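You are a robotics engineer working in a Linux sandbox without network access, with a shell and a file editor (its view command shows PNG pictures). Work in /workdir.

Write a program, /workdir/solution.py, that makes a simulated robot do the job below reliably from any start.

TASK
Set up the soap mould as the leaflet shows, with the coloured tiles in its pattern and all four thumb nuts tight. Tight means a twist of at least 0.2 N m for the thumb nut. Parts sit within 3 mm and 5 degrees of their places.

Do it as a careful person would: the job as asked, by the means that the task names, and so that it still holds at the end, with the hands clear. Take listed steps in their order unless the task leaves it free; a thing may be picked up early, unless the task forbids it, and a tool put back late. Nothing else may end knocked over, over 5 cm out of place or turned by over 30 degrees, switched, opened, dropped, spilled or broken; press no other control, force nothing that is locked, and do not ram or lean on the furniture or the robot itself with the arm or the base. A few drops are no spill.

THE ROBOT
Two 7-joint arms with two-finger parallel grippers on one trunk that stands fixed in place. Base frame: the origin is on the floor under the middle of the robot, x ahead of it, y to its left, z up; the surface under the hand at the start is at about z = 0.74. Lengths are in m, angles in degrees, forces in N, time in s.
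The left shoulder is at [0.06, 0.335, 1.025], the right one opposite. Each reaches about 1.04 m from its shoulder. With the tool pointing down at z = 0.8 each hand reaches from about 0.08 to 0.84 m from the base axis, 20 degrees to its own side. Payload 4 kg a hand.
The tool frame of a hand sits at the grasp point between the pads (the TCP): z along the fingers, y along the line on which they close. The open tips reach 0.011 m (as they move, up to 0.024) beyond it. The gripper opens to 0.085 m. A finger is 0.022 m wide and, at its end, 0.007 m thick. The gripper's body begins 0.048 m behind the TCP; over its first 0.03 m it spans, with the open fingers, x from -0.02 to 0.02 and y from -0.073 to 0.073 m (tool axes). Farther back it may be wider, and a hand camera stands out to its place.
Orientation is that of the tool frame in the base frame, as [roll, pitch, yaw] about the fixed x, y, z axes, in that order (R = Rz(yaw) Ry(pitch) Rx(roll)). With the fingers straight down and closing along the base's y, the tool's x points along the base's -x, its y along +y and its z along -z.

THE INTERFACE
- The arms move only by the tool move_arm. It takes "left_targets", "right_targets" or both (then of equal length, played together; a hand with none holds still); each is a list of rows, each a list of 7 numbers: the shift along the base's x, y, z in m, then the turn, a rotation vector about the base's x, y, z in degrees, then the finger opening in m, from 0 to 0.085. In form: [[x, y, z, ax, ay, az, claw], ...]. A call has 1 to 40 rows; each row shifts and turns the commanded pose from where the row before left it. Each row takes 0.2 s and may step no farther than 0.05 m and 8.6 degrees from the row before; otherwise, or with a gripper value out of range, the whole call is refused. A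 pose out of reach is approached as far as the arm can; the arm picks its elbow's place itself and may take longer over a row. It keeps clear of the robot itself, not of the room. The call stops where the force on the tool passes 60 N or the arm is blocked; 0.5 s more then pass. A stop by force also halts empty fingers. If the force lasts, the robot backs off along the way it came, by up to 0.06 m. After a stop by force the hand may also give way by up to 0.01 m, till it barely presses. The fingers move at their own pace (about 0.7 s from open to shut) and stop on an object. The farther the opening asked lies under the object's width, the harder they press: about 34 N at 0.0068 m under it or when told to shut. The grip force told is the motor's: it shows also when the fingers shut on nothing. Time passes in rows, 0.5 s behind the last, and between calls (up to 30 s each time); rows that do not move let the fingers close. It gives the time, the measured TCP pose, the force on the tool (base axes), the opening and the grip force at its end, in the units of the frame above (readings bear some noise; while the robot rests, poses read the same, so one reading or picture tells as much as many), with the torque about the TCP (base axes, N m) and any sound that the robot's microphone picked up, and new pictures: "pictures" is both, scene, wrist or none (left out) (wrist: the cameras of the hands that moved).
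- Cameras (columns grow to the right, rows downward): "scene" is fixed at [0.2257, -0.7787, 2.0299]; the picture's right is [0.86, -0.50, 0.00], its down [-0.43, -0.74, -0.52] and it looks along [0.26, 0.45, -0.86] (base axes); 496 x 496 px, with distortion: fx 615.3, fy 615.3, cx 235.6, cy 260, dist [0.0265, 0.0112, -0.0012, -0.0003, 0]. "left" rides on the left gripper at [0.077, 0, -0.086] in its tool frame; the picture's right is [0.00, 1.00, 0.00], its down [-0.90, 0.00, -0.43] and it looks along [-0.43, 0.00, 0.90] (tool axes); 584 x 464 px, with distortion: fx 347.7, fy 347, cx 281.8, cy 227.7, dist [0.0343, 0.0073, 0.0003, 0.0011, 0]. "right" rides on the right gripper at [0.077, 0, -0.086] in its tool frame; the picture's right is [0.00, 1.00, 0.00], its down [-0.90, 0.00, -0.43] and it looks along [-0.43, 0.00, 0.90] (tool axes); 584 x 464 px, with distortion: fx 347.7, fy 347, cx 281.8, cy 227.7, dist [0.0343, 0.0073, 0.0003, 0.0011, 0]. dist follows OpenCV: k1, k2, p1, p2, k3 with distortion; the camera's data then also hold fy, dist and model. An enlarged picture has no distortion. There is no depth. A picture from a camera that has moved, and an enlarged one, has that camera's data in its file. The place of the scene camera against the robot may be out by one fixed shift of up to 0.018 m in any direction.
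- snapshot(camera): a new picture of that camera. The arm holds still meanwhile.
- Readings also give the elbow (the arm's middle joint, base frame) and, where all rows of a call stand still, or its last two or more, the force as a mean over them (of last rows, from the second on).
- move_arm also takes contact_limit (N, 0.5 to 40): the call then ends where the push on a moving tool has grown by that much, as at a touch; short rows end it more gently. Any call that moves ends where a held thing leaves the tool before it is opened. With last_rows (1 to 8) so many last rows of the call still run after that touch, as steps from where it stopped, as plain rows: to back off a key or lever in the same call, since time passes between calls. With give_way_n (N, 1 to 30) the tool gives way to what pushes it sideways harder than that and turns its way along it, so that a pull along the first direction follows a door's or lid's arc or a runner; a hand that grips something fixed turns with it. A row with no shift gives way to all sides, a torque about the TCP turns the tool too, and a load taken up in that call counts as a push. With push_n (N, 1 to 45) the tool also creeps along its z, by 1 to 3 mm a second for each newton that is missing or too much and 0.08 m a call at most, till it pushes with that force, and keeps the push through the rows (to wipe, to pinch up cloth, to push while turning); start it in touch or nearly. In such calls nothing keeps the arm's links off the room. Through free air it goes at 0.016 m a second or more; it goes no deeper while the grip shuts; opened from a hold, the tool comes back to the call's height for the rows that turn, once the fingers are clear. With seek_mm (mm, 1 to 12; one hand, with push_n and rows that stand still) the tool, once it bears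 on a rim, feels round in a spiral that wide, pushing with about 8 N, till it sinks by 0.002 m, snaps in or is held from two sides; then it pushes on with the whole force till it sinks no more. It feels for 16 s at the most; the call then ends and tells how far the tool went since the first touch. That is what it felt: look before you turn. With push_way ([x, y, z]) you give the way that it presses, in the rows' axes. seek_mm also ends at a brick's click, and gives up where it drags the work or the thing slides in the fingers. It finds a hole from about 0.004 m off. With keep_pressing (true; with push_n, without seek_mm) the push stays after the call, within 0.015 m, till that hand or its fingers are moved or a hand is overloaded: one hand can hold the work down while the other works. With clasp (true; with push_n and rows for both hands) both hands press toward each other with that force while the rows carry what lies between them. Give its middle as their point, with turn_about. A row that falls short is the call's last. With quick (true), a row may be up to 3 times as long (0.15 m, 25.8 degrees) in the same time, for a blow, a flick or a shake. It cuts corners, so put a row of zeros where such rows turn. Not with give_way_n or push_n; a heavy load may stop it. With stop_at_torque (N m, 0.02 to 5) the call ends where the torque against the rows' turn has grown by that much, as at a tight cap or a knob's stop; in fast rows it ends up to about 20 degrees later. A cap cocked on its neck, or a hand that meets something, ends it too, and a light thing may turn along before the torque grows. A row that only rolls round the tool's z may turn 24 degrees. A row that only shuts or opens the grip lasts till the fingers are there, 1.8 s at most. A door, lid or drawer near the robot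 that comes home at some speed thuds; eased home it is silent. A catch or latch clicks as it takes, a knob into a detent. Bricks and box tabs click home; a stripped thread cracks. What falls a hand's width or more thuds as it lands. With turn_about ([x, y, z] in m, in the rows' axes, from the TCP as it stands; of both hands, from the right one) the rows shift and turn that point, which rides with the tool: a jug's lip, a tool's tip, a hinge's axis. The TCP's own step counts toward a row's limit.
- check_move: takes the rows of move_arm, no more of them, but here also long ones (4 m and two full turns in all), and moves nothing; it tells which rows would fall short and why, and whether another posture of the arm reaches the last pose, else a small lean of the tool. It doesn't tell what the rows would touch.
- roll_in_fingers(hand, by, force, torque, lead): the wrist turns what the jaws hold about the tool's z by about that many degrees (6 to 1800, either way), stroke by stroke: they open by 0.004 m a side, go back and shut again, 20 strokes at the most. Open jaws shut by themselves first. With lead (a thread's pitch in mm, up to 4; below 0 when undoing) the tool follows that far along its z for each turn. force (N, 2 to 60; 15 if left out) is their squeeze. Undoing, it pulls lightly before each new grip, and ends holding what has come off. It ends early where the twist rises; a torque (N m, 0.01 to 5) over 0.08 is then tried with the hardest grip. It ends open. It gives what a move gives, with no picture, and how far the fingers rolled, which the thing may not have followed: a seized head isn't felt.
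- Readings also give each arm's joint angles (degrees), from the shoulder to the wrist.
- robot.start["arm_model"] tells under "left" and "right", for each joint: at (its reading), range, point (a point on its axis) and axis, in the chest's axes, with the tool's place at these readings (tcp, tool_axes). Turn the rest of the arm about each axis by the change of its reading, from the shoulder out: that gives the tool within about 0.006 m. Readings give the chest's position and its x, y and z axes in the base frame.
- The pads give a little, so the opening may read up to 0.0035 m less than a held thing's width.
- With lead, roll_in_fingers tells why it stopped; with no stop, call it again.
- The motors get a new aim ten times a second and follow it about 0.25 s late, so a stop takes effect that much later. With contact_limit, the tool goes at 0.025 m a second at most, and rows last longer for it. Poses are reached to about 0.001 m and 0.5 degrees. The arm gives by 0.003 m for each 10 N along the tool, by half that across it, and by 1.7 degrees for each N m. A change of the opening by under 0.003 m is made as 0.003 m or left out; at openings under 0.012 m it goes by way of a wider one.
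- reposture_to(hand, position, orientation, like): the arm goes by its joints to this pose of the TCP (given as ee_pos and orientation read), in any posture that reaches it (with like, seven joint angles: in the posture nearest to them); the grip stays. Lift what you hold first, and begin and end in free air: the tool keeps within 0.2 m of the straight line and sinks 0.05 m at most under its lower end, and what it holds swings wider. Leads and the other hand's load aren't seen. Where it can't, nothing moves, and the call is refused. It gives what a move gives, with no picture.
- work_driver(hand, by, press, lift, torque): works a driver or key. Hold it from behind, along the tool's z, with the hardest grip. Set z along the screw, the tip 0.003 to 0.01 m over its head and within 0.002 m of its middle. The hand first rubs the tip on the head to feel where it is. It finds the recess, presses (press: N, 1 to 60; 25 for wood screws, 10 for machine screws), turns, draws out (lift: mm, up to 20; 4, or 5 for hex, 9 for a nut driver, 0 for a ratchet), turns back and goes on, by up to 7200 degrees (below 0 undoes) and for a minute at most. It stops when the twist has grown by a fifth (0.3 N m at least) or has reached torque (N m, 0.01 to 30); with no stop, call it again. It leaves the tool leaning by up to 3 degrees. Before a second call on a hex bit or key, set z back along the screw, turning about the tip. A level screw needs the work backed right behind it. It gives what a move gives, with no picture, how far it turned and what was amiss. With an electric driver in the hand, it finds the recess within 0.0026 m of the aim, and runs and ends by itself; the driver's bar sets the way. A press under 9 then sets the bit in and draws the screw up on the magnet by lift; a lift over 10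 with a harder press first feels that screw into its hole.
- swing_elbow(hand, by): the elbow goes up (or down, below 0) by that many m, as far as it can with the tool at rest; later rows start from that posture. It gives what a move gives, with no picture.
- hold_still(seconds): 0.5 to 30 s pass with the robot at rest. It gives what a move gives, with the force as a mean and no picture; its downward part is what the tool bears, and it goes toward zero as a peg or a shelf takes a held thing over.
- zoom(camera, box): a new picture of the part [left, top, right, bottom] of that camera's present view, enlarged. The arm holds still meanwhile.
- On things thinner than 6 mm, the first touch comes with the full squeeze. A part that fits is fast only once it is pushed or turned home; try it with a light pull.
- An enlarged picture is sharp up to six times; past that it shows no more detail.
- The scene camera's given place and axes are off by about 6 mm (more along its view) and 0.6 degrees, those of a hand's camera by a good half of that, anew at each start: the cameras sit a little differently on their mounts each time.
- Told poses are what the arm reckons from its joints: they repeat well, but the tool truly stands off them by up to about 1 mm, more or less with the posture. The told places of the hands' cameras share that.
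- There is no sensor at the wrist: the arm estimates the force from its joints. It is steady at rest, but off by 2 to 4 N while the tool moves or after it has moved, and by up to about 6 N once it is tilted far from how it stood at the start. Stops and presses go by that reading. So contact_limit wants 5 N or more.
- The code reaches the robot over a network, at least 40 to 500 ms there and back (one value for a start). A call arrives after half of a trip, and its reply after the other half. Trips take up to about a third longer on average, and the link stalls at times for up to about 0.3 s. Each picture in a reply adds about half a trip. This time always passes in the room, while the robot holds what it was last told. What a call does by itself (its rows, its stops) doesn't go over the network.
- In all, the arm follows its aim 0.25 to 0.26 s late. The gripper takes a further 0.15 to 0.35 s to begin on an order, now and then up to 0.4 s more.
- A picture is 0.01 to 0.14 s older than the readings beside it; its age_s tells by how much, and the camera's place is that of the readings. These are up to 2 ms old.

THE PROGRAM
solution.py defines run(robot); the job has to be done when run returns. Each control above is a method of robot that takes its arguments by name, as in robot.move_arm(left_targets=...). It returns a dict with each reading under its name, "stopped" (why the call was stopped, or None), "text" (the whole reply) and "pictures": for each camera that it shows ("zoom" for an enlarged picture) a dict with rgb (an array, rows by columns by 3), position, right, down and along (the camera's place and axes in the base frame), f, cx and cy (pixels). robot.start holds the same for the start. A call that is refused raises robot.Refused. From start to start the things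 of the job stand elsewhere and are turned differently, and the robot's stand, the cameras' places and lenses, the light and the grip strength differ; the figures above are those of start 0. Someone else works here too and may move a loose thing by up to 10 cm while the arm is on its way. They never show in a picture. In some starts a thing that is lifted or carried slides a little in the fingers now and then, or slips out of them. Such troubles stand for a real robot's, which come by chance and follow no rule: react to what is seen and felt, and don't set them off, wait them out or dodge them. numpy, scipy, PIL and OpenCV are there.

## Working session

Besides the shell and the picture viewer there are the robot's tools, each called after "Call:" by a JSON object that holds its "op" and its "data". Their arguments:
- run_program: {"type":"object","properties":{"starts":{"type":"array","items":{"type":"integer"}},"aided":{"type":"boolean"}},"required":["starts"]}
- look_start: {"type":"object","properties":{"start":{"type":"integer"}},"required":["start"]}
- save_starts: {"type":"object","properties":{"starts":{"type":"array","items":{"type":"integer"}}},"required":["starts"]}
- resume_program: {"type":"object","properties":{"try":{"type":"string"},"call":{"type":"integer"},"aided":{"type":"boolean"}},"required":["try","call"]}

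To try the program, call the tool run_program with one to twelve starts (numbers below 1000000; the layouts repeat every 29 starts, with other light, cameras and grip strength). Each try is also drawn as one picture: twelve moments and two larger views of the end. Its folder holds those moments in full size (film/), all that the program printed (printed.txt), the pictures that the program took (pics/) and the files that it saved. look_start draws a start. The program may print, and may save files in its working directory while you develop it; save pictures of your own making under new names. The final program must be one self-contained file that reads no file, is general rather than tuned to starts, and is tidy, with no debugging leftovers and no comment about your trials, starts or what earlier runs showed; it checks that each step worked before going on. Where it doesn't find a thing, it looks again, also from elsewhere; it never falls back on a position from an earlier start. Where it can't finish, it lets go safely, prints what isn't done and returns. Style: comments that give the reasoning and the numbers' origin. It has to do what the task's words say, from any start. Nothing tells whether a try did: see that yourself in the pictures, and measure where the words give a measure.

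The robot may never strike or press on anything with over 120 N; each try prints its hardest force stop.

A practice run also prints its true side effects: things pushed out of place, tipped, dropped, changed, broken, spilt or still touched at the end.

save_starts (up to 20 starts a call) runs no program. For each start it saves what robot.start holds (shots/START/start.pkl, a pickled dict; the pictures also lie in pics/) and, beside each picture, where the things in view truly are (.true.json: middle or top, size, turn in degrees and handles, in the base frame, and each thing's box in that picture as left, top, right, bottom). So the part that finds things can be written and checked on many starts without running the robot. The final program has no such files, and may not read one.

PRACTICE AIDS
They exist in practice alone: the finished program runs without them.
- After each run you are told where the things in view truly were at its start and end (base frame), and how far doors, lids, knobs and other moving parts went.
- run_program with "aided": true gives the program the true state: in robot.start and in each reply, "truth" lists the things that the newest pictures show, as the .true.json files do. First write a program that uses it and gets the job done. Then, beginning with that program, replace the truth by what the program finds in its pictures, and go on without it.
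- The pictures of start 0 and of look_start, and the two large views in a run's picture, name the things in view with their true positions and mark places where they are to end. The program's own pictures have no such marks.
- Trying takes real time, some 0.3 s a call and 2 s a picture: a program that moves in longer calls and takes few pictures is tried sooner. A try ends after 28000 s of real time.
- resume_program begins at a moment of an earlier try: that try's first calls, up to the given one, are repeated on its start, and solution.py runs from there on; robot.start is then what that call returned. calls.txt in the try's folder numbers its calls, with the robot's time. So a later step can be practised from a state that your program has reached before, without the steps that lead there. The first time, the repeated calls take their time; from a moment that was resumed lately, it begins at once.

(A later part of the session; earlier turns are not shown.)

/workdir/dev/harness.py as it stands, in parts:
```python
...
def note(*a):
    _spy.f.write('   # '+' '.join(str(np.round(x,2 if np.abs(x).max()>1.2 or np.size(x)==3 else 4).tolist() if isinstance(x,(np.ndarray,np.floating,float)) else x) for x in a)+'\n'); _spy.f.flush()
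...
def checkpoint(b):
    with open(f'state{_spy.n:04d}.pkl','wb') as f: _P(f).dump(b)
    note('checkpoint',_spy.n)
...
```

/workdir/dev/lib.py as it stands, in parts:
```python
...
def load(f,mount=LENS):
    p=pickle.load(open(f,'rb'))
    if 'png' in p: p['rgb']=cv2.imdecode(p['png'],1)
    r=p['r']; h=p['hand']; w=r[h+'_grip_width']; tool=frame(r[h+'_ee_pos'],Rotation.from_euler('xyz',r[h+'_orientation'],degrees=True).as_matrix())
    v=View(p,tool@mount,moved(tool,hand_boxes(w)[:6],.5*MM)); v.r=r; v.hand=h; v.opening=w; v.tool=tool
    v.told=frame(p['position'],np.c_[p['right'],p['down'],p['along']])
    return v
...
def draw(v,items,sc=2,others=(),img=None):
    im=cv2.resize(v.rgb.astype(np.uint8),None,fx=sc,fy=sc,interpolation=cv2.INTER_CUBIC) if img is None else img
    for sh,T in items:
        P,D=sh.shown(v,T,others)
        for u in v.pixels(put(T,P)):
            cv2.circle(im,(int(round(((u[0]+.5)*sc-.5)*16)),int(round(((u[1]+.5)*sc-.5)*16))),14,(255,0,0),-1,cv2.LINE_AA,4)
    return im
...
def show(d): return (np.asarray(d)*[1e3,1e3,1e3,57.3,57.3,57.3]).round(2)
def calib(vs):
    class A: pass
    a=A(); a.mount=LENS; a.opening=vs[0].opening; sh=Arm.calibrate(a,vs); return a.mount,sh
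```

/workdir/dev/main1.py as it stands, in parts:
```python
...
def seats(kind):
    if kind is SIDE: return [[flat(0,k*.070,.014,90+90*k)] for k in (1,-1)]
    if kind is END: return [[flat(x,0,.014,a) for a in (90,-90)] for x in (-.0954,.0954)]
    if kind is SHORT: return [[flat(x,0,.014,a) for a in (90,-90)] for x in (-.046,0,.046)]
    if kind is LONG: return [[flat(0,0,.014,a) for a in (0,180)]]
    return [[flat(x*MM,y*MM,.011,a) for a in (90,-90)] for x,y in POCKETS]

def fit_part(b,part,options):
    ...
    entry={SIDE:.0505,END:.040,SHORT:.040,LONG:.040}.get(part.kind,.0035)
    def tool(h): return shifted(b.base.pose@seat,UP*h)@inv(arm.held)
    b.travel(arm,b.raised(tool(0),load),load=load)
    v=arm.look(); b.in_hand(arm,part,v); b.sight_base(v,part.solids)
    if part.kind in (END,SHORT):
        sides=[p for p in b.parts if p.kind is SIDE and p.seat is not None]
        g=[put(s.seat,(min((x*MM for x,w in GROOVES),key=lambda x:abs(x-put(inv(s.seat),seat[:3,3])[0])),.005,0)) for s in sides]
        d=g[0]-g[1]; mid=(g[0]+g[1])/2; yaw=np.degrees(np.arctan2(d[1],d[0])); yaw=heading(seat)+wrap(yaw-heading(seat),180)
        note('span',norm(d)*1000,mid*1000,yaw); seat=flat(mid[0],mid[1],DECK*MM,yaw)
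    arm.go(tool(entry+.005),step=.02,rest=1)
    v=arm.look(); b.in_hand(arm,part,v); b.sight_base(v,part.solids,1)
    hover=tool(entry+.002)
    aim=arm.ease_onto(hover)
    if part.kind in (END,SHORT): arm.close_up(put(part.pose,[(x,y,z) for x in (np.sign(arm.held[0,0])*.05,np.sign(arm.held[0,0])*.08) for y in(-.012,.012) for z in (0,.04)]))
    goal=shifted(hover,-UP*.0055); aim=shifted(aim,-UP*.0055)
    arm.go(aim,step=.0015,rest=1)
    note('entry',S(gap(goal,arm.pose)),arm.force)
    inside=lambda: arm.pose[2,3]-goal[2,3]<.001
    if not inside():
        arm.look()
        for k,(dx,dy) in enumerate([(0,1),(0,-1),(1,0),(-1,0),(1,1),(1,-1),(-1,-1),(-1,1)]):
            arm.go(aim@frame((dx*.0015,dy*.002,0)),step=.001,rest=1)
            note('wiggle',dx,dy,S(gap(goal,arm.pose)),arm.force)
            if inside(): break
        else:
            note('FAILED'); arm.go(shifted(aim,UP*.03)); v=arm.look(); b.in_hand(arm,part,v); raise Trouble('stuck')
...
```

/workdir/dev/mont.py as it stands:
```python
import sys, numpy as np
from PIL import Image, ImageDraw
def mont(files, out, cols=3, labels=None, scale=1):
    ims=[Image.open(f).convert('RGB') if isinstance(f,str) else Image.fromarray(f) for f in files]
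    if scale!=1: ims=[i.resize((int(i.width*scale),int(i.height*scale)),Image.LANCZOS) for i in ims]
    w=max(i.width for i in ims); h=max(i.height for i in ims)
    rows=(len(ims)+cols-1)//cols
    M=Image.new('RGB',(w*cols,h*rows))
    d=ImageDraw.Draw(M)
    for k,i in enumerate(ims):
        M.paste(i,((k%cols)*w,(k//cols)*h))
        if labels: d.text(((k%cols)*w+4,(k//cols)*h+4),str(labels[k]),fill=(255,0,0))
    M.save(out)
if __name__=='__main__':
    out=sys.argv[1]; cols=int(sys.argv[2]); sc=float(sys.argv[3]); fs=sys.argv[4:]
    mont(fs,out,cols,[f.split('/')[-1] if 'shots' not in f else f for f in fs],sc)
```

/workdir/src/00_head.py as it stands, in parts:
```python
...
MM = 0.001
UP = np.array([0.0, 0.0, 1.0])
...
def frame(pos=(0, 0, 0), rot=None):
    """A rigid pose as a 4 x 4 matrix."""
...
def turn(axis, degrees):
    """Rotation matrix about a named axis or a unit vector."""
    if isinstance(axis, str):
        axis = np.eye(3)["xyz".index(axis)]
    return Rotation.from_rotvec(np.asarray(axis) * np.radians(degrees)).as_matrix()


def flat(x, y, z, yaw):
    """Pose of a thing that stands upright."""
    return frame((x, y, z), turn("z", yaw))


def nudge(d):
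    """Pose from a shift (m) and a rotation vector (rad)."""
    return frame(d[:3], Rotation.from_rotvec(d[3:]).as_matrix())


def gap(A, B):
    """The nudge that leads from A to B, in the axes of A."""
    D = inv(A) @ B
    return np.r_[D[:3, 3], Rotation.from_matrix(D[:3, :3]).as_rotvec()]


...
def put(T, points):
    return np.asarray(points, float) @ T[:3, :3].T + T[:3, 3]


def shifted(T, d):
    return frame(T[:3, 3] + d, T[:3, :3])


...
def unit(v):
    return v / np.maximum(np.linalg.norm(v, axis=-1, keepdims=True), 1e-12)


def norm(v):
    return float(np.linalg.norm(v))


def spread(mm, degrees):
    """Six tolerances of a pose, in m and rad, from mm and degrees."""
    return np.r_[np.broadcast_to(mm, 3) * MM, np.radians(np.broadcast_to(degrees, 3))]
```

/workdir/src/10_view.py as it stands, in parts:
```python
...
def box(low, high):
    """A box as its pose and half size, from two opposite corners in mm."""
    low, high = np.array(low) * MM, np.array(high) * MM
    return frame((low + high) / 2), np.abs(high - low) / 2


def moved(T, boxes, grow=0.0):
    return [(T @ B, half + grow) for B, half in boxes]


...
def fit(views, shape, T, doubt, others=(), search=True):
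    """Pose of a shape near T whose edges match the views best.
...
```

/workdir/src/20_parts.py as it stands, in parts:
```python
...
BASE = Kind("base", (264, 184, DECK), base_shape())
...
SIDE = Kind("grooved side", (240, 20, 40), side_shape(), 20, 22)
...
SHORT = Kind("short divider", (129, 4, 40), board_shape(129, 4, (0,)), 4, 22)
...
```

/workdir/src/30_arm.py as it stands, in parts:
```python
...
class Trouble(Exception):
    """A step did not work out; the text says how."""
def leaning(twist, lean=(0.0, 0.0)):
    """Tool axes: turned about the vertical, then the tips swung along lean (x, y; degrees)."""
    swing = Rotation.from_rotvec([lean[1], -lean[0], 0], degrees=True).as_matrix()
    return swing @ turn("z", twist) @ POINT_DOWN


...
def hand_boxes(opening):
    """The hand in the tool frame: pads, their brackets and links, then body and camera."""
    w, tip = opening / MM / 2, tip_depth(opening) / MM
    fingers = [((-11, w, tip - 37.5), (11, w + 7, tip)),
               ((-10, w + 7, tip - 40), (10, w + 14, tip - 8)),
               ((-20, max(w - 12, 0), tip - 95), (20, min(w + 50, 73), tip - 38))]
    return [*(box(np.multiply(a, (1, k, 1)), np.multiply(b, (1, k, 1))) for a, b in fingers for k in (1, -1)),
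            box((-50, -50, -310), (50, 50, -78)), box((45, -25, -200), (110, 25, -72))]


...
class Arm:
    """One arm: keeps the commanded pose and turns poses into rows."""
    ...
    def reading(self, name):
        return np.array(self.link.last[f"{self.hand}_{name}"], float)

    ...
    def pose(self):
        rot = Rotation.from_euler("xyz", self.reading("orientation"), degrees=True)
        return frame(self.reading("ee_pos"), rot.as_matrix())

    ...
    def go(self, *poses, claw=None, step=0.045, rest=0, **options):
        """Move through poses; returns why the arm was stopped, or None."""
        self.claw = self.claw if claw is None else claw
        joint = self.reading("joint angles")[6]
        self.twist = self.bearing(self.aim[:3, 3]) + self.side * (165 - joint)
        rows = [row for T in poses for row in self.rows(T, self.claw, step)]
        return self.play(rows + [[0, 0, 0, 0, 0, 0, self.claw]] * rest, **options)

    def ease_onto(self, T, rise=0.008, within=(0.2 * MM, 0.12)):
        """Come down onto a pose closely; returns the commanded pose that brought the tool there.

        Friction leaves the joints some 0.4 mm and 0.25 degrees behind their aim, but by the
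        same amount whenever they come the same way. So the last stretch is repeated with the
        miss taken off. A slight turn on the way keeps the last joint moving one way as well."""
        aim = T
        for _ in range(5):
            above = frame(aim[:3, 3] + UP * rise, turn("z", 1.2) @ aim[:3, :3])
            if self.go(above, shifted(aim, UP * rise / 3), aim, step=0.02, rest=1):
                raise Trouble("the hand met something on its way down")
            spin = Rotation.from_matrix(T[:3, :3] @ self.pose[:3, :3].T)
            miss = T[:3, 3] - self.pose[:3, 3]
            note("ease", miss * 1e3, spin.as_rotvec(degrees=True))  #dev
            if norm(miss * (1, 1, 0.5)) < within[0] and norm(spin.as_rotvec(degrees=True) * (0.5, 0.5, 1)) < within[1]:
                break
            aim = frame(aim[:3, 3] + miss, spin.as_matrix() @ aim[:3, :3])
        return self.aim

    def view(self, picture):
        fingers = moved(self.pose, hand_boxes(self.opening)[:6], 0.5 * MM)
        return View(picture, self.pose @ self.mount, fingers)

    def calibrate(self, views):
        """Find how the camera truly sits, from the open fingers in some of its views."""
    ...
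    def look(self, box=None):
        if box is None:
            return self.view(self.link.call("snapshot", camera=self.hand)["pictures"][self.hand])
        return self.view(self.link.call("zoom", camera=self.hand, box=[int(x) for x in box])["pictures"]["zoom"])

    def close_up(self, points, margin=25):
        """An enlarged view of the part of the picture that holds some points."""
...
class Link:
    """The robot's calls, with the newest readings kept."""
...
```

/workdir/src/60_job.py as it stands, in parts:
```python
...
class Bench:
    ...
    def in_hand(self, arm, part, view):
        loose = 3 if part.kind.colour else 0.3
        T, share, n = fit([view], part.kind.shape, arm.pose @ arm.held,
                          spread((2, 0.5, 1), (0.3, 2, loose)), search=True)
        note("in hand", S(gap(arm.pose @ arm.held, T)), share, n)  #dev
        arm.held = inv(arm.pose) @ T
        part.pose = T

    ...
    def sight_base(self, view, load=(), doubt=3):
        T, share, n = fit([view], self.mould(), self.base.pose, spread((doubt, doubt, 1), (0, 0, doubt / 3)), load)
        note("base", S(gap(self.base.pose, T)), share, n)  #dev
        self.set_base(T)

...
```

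```bash
cd /workdir && cat > dev/main2.py <<'E'


def S(d): return np.round(np.asarray(d)*[1e3,1e3,1e3,57.3,57.3,57.3],2)
def run(robot):
    link=Link(robot); a=Arm(link,'left'); r=Arm(link,'right')
    r.go(frame((0.38,-0.5,1.08),leaning(-90)))
    T=frame((.58,0,.86),leaning(77)); a.go(T,rest=2); v=a.look(); a.calibrate([v])
    P=flat(.583,-.012,.74,167); P=fit([v],BASE.shape,P,spread(2,(0,0,1)))[0]
    def rep(tag,pic=False):
        s=S(np.r_[a.pose[:3,3]-T[:3,3],Rotation.from_matrix(a.pose[:3,:3]@T[:3,:3].T).as_rotvec()])
        x=''
        if pic:
            v=a.look(); Q=fit([v],BASE.shape,P,spread(1,(0,0,.3)),search=False)[0]; x=S(gap(P,Q))[[0,1,2,5]]
        note(tag,s,a.reading('joint angles'),x)
    for k in range(6):
        a.go(frame(T[:3,3]+UP*.008,turn('z',1.2)@T[:3,:3]),shifted(T,UP*.0027),T,step=.02,rest=1); rep('A',k<4)
    for k in range(5):
        a.go(shifted(T,UP*.008),T,step=.02,rest=1); rep('B')
    for k in range(5):
        a.go(shifted(T,UP*.03),T,step=.03,rest=3); rep('C')
    for k in range(5):
        a.go(shifted(T,UP*.008),T,step=.001,rest=1); rep('D')
    for k in range(5):
        a.go(frame(T[:3,3]+(.006,.006,.012),turn('z',3)@T[:3,:3]),rest=1); a.go(T,step=.03,rest=1); rep('E')
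    for k in range(5):
        a.go(*[frame(T[:3,3]+np.array((.004,.003,.004))*s,turn(unit(np.array([1,1,1.5])),2*s)@T[:3,:3]) for s in (1,-.7,.5,-.35,.25,0)],rest=1); rep('F')
    for k in range(3):
        a.go(shifted(T,UP*.008)); a.go(T,step=.004,contact_limit=20); rep('G')
    for k in range(12):
        T=shifted(T,(.00025,0,0)); a.go(T); rep('x+')
    for k in range(10):
        T=T@frame(rot=turn('z',.1)); a.go(T); rep('yaw')
E
dev/mk dev/main2.py
```

```text
(no output)
```

Call:
{"op": "run_program", "data": {"starts": [0]}}

```text
start 0: the program ran to its end; ended at 105 s after 71 calls; force stops 0; side effects: none; picture: runs/012_start0/film.png
truly, at the start (base frame, m): soap mould base middle [0.583, -0.012, 0.772], turned 167.0 degrees; mould tile middle [0.497, -0.527, 0.749], turned 55.0 degrees; mould tile middle [0.671, -0.603, 0.749], turned -153.0 degrees; mould tile middle [0.742, -0.368, 0.749], turned -177.0 degrees; mould tile middle [0.656, -0.463, 0.749], turned -55.0 degrees; mould tile middle [0.594, -0.214, 0.749], turned -95.0 degrees; mould tile middle [0.84, -0.412, 0.749], turned -33.0 degrees; mould tile middle [0.809, -0.142, 0.749], turned 132.0 degrees; mould tile middle [0.716, -0.186, 0.749], turned 157.0 degrees; grooved side middle [0.539, 0.249, 0.76], turned -102.0 degrees; grooved side middle [0.447, 0.309, 0.76], turned -102.0 degrees; end board middle [0.773, 0.401, 0.76], turned 45.0 degrees; end board middle [0.628, 0.467, 0.76], turned -97.0 degrees; short divider middle [0.704, 0.25, 0.768], turned 0.0 degrees; short divider middle [0.704, 0.208, 0.768], turned 0.0 degrees; short divider middle [0.704, 0.166, 0.768], turned 0.0 degrees
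truly, at the end (base frame, m): soap mould base middle [0.583, -0.012, 0.772], turned 167.0 degrees; mould tile middle [0.497, -0.527, 0.749], turned 55.0 degrees; mould tile middle [0.671, -0.603, 0.749], turned -153.0 degrees; mould tile middle [0.742, -0.368, 0.749], turned -177.0 degrees; mould tile middle [0.656, -0.463, 0.749], turned -55.0 degrees; mould tile middle [0.594, -0.214, 0.749], turned -95.0 degrees; mould tile middle [0.84, -0.412, 0.749], turned -33.0 degrees; mould tile middle [0.809, -0.142, 0.749], turned 132.0 degrees; mould tile middle [0.716, -0.186, 0.749], turned 157.0 degrees; grooved side middle [0.539, 0.249, 0.76], turned -102.0 degrees; grooved side middle [0.447, 0.309, 0.76], turned -102.0 degrees; end board middle [0.773, 0.401, 0.76], turned 45.0 degrees; end board middle [0.628, 0.467, 0.76], turned -97.0 degrees; short divider middle [0.704, 0.25, 0.768], turned 0.0 degrees; short divider middle [0.704, 0.208, 0.768], turned 0.0 degrees; short divider middle [0.704, 0.166, 0.768], turned 0.0 degrees
```

```bash
cd /workdir && grep '#' runs/012_start0/calls.log | cut -c5-190 | tr -d ','
```

```text
 A [0.2 -0.1 0.3 0.07 -0.12 -0.0] [29.5 51.1 -6.4 61.7 5.5 67.4 67.4] [0.1 -0.25 -0.18 -0.01]
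 A [0.2 -0.2 0.7 -0.04 -0.19 0.1] [29.4 51.0 -6.5 61.8 5.5 67.3 67.3] [0.0 -0.01 -0.16 0.01]
 A [0.2 -0.1 0.1 -0.04 -0.19 0.1] [29.4 51.0 -6.5 62.0 5.6 67.1 67.2] [0.22 -0.14 -0.3 0.02]
 A [0.2 0.1 0.3 0.12 0.07 -0.2] [29.3 51.2 -6.6 61.4 5.7 67.8 67.5] [0.06 -0.16 -0.25 -0.01]
 A [0.1 -0.0 0.5 0.12 0.08 0.2] [29.4 51.2 -6.6 61.5 5.6 67.7 67.1] 
 A [0.2 -0.2 0.1 0.1 -0.02 0.2] [29.3 51.2 -6.7 61.6 5.7 67.5 67.1] 
 B [0.3 1.2 0.2 0.1 -0.02 0.2] [29.2 51.0 -6.7 61.9 5.7 67.4 67.1] 
 B [0.8 0.1 0.9 0.1 -0.02 0.2] [29.2 51.1 -6.8 61.5 5.8 67.6 67.1] 
 B [0.0 0.4 0.5 0.1 -0.02 0.2] [29.2 51.1 -6.8 61.8 5.8 67.5 67.0] 
 B [0.1 0.3 0.3 0.1 -0.02 0.2] [29.2 51.1 -6.9 61.8 5.9 67.4 67.0] 
 B [0.4 0.1 0.2 0.1 -0.02 0.2] [29.2 51.2 -6.9 61.7 5.9 67.5 67.0] 
 C [0.1 0.0 0.3 0.1 -0.02 0.2] [29.8 51.0 -5.6 61.7 4.8 67.4 67.6] 
 C [0.1 -0.2 0.5 0.1 -0.02 0.2] [29.7 51.1 -5.8 61.7 5.0 67.5 67.5] 
 C [0.5 0.2 -0.1 0.1 -0.02 0.2] [29.6 51.1 -6.1 61.7 5.2 67.4 67.4] 
 C [0.2 -0.1 0.2 0.1 -0.02 0.2] [29.5 51.1 -6.3 61.7 5.4 67.4 67.2] 
 C [0.0 -0.2 0.5 0.1 -0.02 0.2] [29.4 51.1 -6.6 61.7 5.6 67.5 67.1] 
 D [0.1 -0.1 -0.2 0.1 -0.02 0.2] [29.4 51.1 -6.6 61.7 5.6 67.5 67.1] 
 D [0.4 0.1 0.1 0.1 -0.02 0.2] [29.3 51.1 -6.7 61.6 5.7 67.5 67.1] 
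 D [0.5 -0.3 -0.3 0.1 -0.02 0.2] [29.3 51.2 -6.8 61.6 5.8 67.5 67.0] 
 D [0.7 0.5 -0.1 0.1 -0.02 0.2] [29.2 51.2 -6.8 61.7 5.8 67.5 67.0] 
 D [0.5 0.2 0.5 0.1 -0.02 0.2] [29.2 51.1 -6.9 61.6 5.9 67.6 67.0] 
 E [0.4 -0.0 0.1 0.1 -0.02 0.0] [29.8 51.1 -5.7 61.7 4.9 67.5 67.8] 
 E [0.6 -0.0 -0.1 0.12 0.07 0.0] [29.7 51.3 -5.8 61.3 4.9 67.8 67.8] 
 E [0.3 0.4 0.3 0.12 0.07 -0.1] [29.7 51.2 -5.9 61.5 5.1 67.7 67.8] 
 E [0.2 0.4 0.5 0.22 0.05 -0.2] [29.6 51.2 -6.0 61.5 5.2 67.8 67.8] 
 E [0.3 0.5 -0.1 0.22 0.05 0.2] [29.6 51.1 -6.0 61.6 5.2 67.6 67.4] 
 F [0.4 0.4 -0.2 0.02 0.1 0.1] [29.4 51.2 -6.2 61.6 5.2 67.6 67.5] 
 F [0.7 0.3 0.4 0.1 -0.02 0.1] [29.5 51.2 -6.2 61.5 5.3 67.7 67.4] 
 F [0.8 0.1 -0.1 0.19 -0.04 0.1] [29.5 51.2 -6.3 61.5 5.5 67.6 67.4] 
 F [0.5 -0.4 0.3 0.19 -0.04 0.0] [29.6 51.2 -6.3 61.5 5.6 67.6 67.3] 
 F [0.4 -0.4 0.2 0.17 -0.14 0.2] [29.5 51.1 -6.4 61.7 5.6 67.4 67.1] 
 G [0.5 -0.7 -0.2 0.17 -0.14 0.2] [29.5 51.2 -6.5 61.5 5.6 67.6 67.1] 
 G [0.5 -0.8 0.2 0.17 -0.14 0.2] [29.5 51.2 -6.5 61.5 5.7 67.6 67.0] 
 G [0.3 -0.6 -0.3 0.17 -0.14 0.2] [29.5 51.2 -6.6 61.6 5.8 67.5 67.0] 
 x+ [0.15 -0.7 -0.1 0.17 -0.14 0.2] [29.5 51.2 -6.6 61.6 5.8 67.5 67.0] 
 x+ [-0.1 -0.7 -0.1 0.17 -0.14 0.2] [29.5 51.2 -6.6 61.6 5.8 67.5 67.0] 
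 x+ [0.35 -0.0 -0.1 0.17 -0.14 0.2] [29.4 51.2 -6.6 61.6 5.8 67.5 67.1] 
 x+ [0.1 -0.1 -0.1 0.17 -0.14 0.2] [29.4 51.2 -6.6 61.6 5.8 67.5 67.1] 
 x+ [0.55 -0.5 0.0 0.17 -0.14 0.2] [29.4 51.3 -6.6 61.3 5.8 67.7 67.1] 
 x+ [0.3 -0.6 -0.1 0.17 -0.14 0.2] [29.4 51.3 -6.6 61.3 5.8 67.6 67.1] 
 x+ [0.05 -0.6 -0.1 0.17 -0.14 0.2] [29.4 51.3 -6.6 61.3 5.8 67.6 67.1] 
 x+ [-0.2 -0.6 -0.1 0.17 -0.14 0.2] [29.4 51.3 -6.6 61.3 5.8 67.6 67.1] 
 x+ [-0.45 -0.6 -0.1 0.17 -0.14 0.2] [29.4 51.3 -6.6 61.3 5.8 67.6 67.1] 
 x+ [-0.7 -0.6 -0.1 0.17 -0.14 0.2] [29.4 51.3 -6.6 61.3 5.8 67.6 67.1] 
 x+ [0.15 -0.3 0.2 0.17 -0.14 0.2] [29.3 51.4 -6.6 61.0 5.8 67.8 67.2] 
 x+ [-0.2 -0.3 0.0 0.17 -0.14 0.2] [29.3 51.5 -6.6 61.0 5.8 67.8 67.2] 
 yaw [-0.1 -0.3 0.1 0.17 -0.14 0.3] [29.3 51.4 -6.6 61.0 5.8 67.8 67.2] 
 yaw [-0.1 -0.2 0.1 0.17 -0.14 -0.1] [29.3 51.4 -6.7 61.0 5.9 67.8 67.6] 
 yaw [-0.2 -0.3 0.0 0.17 -0.14 -0.0] [29.3 51.5 -6.7 61.0 5.9 67.8 67.6] 
 yaw [-0.2 -0.3 0.1 0.17 -0.14 0.1] [29.3 51.5 -6.7 61.0 5.9 67.8 67.6] 
 yaw [-0.2 -0.3 0.1 0.17 -0.14 0.2] [29.3 51.5 -6.7 61.0 5.9 67.8 67.6] 
 yaw [-0.2 -0.3 0.1 0.17 -0.14 0.3] [29.3 51.5 -6.7 61.0 5.9 67.8 67.6] 
 yaw [-0.1 -0.2 0.1 0.17 -0.14 -0.1] [29.2 51.5 -6.8 61.0 6.0 67.8 68.1] 
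 yaw [-0.2 -0.3 0.1 0.17 -0.14 -0.0] [29.2 51.5 -6.8 61.0 6.0 67.8 68.1] 
 yaw [-0.2 -0.3 0.1 0.17 -0.14 0.1] [29.2 51.5 -6.8 61.0 6.0 67.8 68.1] 
 yaw [-0.2 -0.3 0.1 0.17 -0.15 0.2] [29.2 51.5 -6.8 61.0 6.0 67.8 68.1] 
 real time 81.0
```

```bash
cd /workdir/dev && cat > t1.py <<'E'
from lib import *
D='/workdir/runs/010_start0/'
fs=sorted(glob.glob(D+'p*.pkl'))
m,_=calib([load(f) for f in fs[:2]])
P=flat(.583,-.012,.74,167)
ims=[]
for f in fs[24:36]:
    v=load(f,m)
    if v.hand!='left': continue
    sides=[P@flat(0,k*.07,.0145,90+90*k) for k in (1,-1)]
    oc=[b for s in sides for b in moved(s,SIDE.shape.boxes)]
    T,sh,n=fit([v],BASE.shape,P,spread(2,(0,0,.5)),oc)
    o=[fit([v],SIDE.shape,s,spread(2,(0,0,.5))) for s in sides]
    print(f[-8:],show(gap(P,T))[2],round(sh,2),n,[(round((x[0][2,3]-.74)*1e3,2),round(x[1],2),x[2]) for x in o])
    ims.append(draw(v,[(BASE.shape,T)]+[(SIDE.shape,x[0]) for x in o],1))
mont(ims[:9],'v/a.png',3)
E
python t1.py
```

```text
0089.pkl 0.0 0.0 0 [(np.float64(14.5), 0.0, 0), (np.float64(14.5), 0.0, 0)]
0095.pkl 1.62 0.79 354 [(np.float64(14.04), 0.91, 162), (np.float64(14.76), 0.38, 80)]
0097.pkl 1.82 0.88 312 [(np.float64(13.86), 0.9, 134), (np.float64(14.43), 0.33, 70)]
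0102.pkl 1.89 0.88 357 [(np.float64(14.07), 0.88, 130), (np.float64(14.99), 0.93, 85)]
0104.pkl 0.0 0.0 0 [(np.float64(14.5), 0.0, 0), (np.float64(14.5), 0.0, 0)]
0110.pkl -0.08 0.86 372 [(np.float64(13.3), 0.86, 183), (np.float64(14.96), 0.96, 25)]
0112.pkl -0.15 0.91 317 [(np.float64(13.57), 0.84, 165), (np.float64(14.98), 0.88, 26)]
0114.pkl 0.11 0.9 312 [(np.float64(13.73), 0.88, 161), (np.float64(15.1), 1.0, 18)]
0126.pkl 0.19 0.93 356 [(np.float64(13.49), 0.9, 178), (np.float64(14.79), 1.0, 7)]
0128.pkl 0.0 0.0 0 [(np.float64(14.5), 0.0, 0), (np.float64(14.5), 0.0, 0)]
0134.pkl 0.54 0.8 363 [(np.float64(14.04), 0.98, 94), (np.float64(14.53), 0.74, 126)]
0136.pkl 1.26 0.8 334 [(np.float64(13.96), 0.95, 88), (np.float64(16.01), 0.86, 36)]
```

View /workdir/dev/v/a.png

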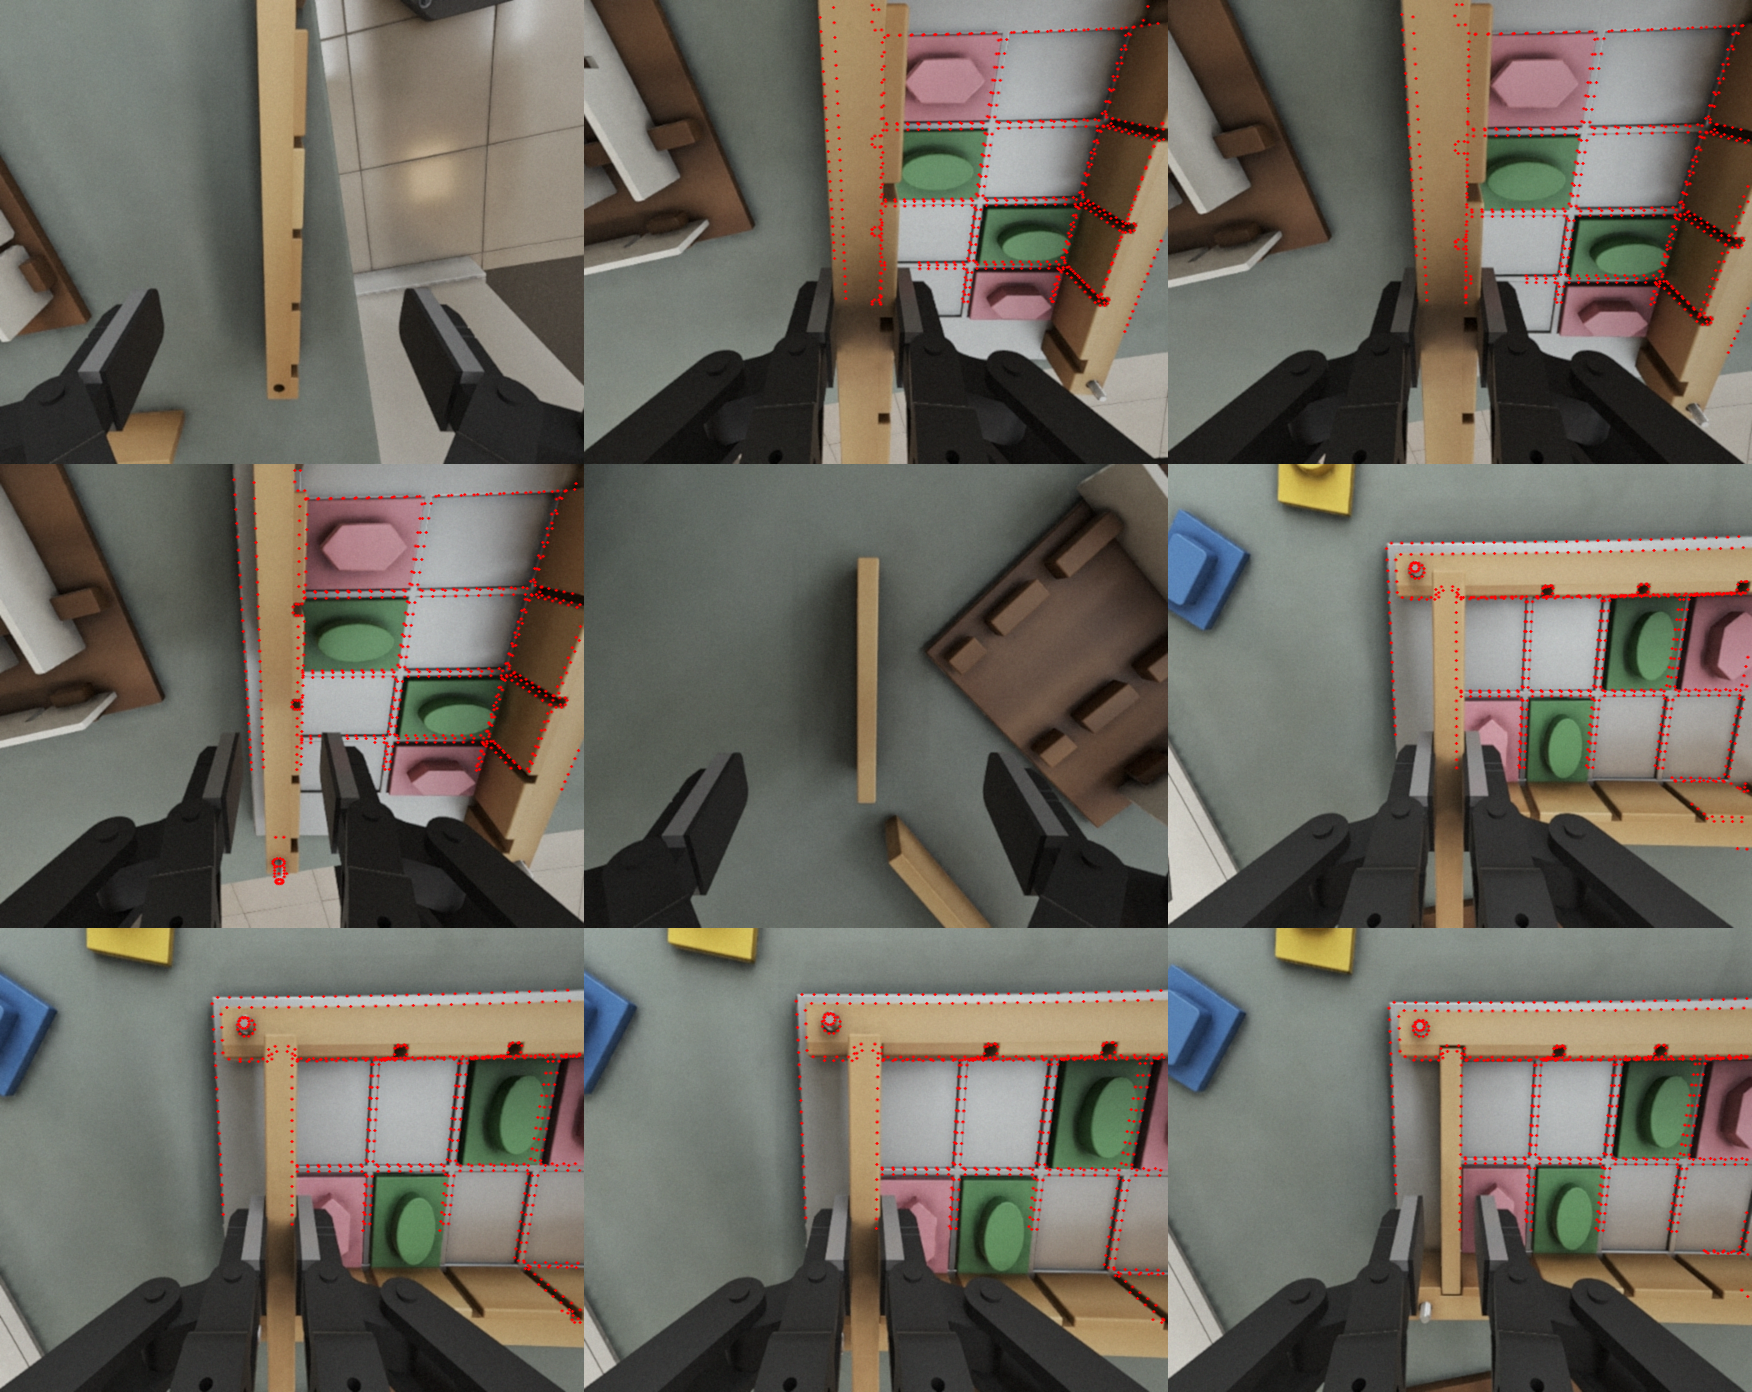

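```bash
cd /workdir && python - <<'E'
s=open('/workdir/src/30_arm.py').read()
a=s.index('    def ease_onto'); b=s.index('    def view(self')
s=s[:a]+'''    def settle(self, T, within=0.3 * MM, tries=6):
        """Bring the measured pose onto T; returns the commanded pose that holds it there.

        The commanded pose drifts off the measured one over many rows, and the joints stick
        and slip by about 0.3 mm and 0.2 degrees. So the miss is taken off until it is small."""
        for gain in [1.0] + [0.7] * (tries - 1):
            miss = T[:3, 3] - self.pose[:3, 3]
            spin = Rotation.from_matrix(T[:3, :3] @ self.pose[:3, :3].T).as_rotvec()
            note("settle", S(np.r_[miss, spin]))  #dev
            # A turn counts by what it does to the end of a board, 0.1 m away.
            if max(norm(miss * (1, 1, 0.4)), 0.1 * norm(spin * (0.4, 0.4, 1))) < within:
                break
            if self.go(frame(self.aim[:3, 3] + gain * miss, nudge(np.r_[miss, gain * spin])[:3, :3] @ self.aim[:3, :3]), rest=1):
                raise Trouble("the hand met something")
        return self.aim

'''+s[b:]
s=s.replace('''               ((-20, max(w - 12, 0), tip - 95), (20, min(w + 50, 73), tip - 38))]
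''','''               ((-20, w, tip - 70), (20, w + 22, tip - 39)),
               ((-14, w + 22, tip - 95), (14, min(w + 50, 73), tip - 48))]
''').replace("box((-50, -50, -310), (50, 50, -78)), box(","box((-20, -50, -78), (20, 50, -48)), box((-50, -50, -310), (50, 50, -78)),\n            box(").replace("hand_boxes(self.opening)[:6]","hand_boxes(self.opening)[:8]")
open('/workdir/src/30_arm.py','w').write(s)
s=open('/workdir/dev/lib.py').read().replace("hand_boxes(w)[:6]","hand_boxes(w)[:8]"); open('/workdir/dev/lib.py','w').write(s)
s=open('/workdir/dev/main1.py').read()
s=s.replace("aim=arm.ease_onto(hover)","arm.go(hover,rest=1); aim=arm.settle(hover)").replace(".014,",".0147,").replace("DECK*MM,yaw",".0147,yaw").replace(",.011,a)",",.0117,a)")
s=s.replace("    goal=shifted(hover,-UP*.0055); aim=shifted(aim,-UP*.0055)","    dz=.0045 if part.kind.colour else .0055\n    if part.kind is SHORT and EXP: return experiment(b,arm,part,hover)\n    goal=shifted(hover,-UP*dz); aim=shifted(aim,-UP*dz)")
s=s.replace("inside=lambda: arm.pose[2,3]-goal[2,3]<.001","inside=lambda: arm.pose[2,3]-goal[2,3]<.0012")
s=s.replace("def run(robot):",'''EXP=True
def experiment(b,arm,part,hover):
    b.hover=hover; checkpoint(b)
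    for off in [(0,0,0),(0,1.2,0),(0,-1.2,0),(0,0,.9),(0,.7,-.7),(1.8,0,0),(-1.8,.8,0),(0,0,0)]:
        h=hover@flat(off[0]*MM,off[1]*MM,0,off[2]); arm.go(h,rest=1); aim=arm.settle(h,tries=3)
        goal=shifted(h,-UP*.0055); aim=shifted(aim,-UP*.0055)
        arm.go(aim,step=.0015,rest=1); note('>>> off',off,S(gap(goal,arm.pose)),arm.force)
        for k,(dx,dy) in enumerate([(0,1),(0,-1),(1,0),(-1,0),(1,1),(1,-1),(-1,-1),(-1,1)]):
            if arm.pose[2,3]-goal[2,3]<.0012: break
            arm.go(aim@frame((dx*.0025,dy*.0025,0)),step=.001,rest=1)
            note('wiggle',dx,dy,S(gap(goal,arm.pose)),arm.force)
        arm.go(shifted(aim,UP*.012),step=.005,rest=1)
        v=arm.close_up(put(arm.pose,[(.05,-.015,0),(.085,.015,.05)])); b.in_hand(arm,part,v); v=arm.look(); b.sight_base(v,part.solids,1)
    raise Trouble('done')

def run(robot):''')
open('/workdir/dev/main1.py','w').write(s)
E
dev/mk dev/main1.py
```

```text
(no output)
```

Call:
{"op": "run_program", "data": {"starts": [0], "aided": true}}

```text
start 0: the program crashed; ended at 408 s after 288 calls; force stops 0; side effects: sm cross0 is still touched; picture: runs/013_start0/film.png
truly, at the start (base frame, m): soap mould base middle [0.583, -0.012, 0.772], turned 167.0 degrees; mould tile middle [0.497, -0.527, 0.749], turned 55.0 degrees; mould tile middle [0.671, -0.603, 0.749], turned -153.0 degrees; mould tile middle [0.742, -0.368, 0.749], turned -177.0 degrees; mould tile middle [0.656, -0.463, 0.749], turned -55.0 degrees; mould tile middle [0.594, -0.214, 0.749], turned -95.0 degrees; mould tile middle [0.84, -0.412, 0.749], turned -33.0 degrees; mould tile middle [0.809, -0.142, 0.749], turned 132.0 degrees; mould tile middle [0.716, -0.186, 0.749], turned 157.0 degrees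; grooved side middle [0.539, 0.249, 0.76], turned -102.0 degrees; grooved side middle [0.447, 0.309, 0.76], turned -102.0 degrees; end board middle [0.773, 0.401, 0.76], turned 45.0 degrees; end board middle [0.628, 0.467, 0.76], turned -97.0 degrees; short divider middle [0.704, 0.25, 0.768], turned 0.0 degrees; short divider middle [0.704, 0.208, 0.768], turned 0.0 degrees; short divider middle [0.704, 0.166, 0.768], turned 0.0 degrees
truly, at the end (base frame, m): soap mould base middle [0.583, -0.012, 0.772], turned 167.0 degrees; mould tile middle [0.497, -0.527, 0.749], turned 55.0 degrees; mould tile middle [0.671, -0.603, 0.749], turned -153.0 degrees; mould tile middle [0.554, -0.038, 0.761], turned 167.0 degrees; mould tile middle [0.509, -0.027, 0.761], turned -13.0 degrees; mould tile middle [0.657, 0.002, 0.761], turned -13.0 degrees; mould tile middle [0.84, -0.412, 0.749], turned -33.0 degrees; mould tile middle [0.809, -0.142, 0.749], turned 132.0 degrees; mould tile middle [0.716, -0.186, 0.749], turned 157.0 degrees; grooved side middle [0.566, -0.081, 0.775], turned 167.0 degrees; grooved side middle [0.599, 0.057, 0.775], turned -13.0 degrees; end board middle [0.676, -0.035, 0.775], turned -13.0 degrees; end board middle [0.49, 0.009, 0.775], turned 167.0 degrees; short divider middle [0.627, -0.022, 0.822], turned -103.0 degrees; short divider middle [0.704, 0.208, 0.768], turned 0.0 degrees; short divider middle [0.704, 0.166, 0.768], turned 0.0 degrees
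Traceback (most recent call last):
  File "solution.py", line 1001, in run
    try: _run(_spy)
         ~~~~^^^^^^
  File "solution.py", line 969, in run
    for p,o in zip([p for p in b.parts if p.kind is kind],seats(kind)): fit_part(b,p,o)
                                                                        ~~~~~~~~^^^^^^^
  File "solution.py", line 912, in fit_part
    if part.kind is SHORT and EXP: return experiment(b,arm,part,hover)
                                          ~~~~~~~~~~^^^^^^^^^^^^^^^^^^
  File "solution.py", line 961, in experiment
    raise Trouble('done')
<run_path>.Trouble: done
```

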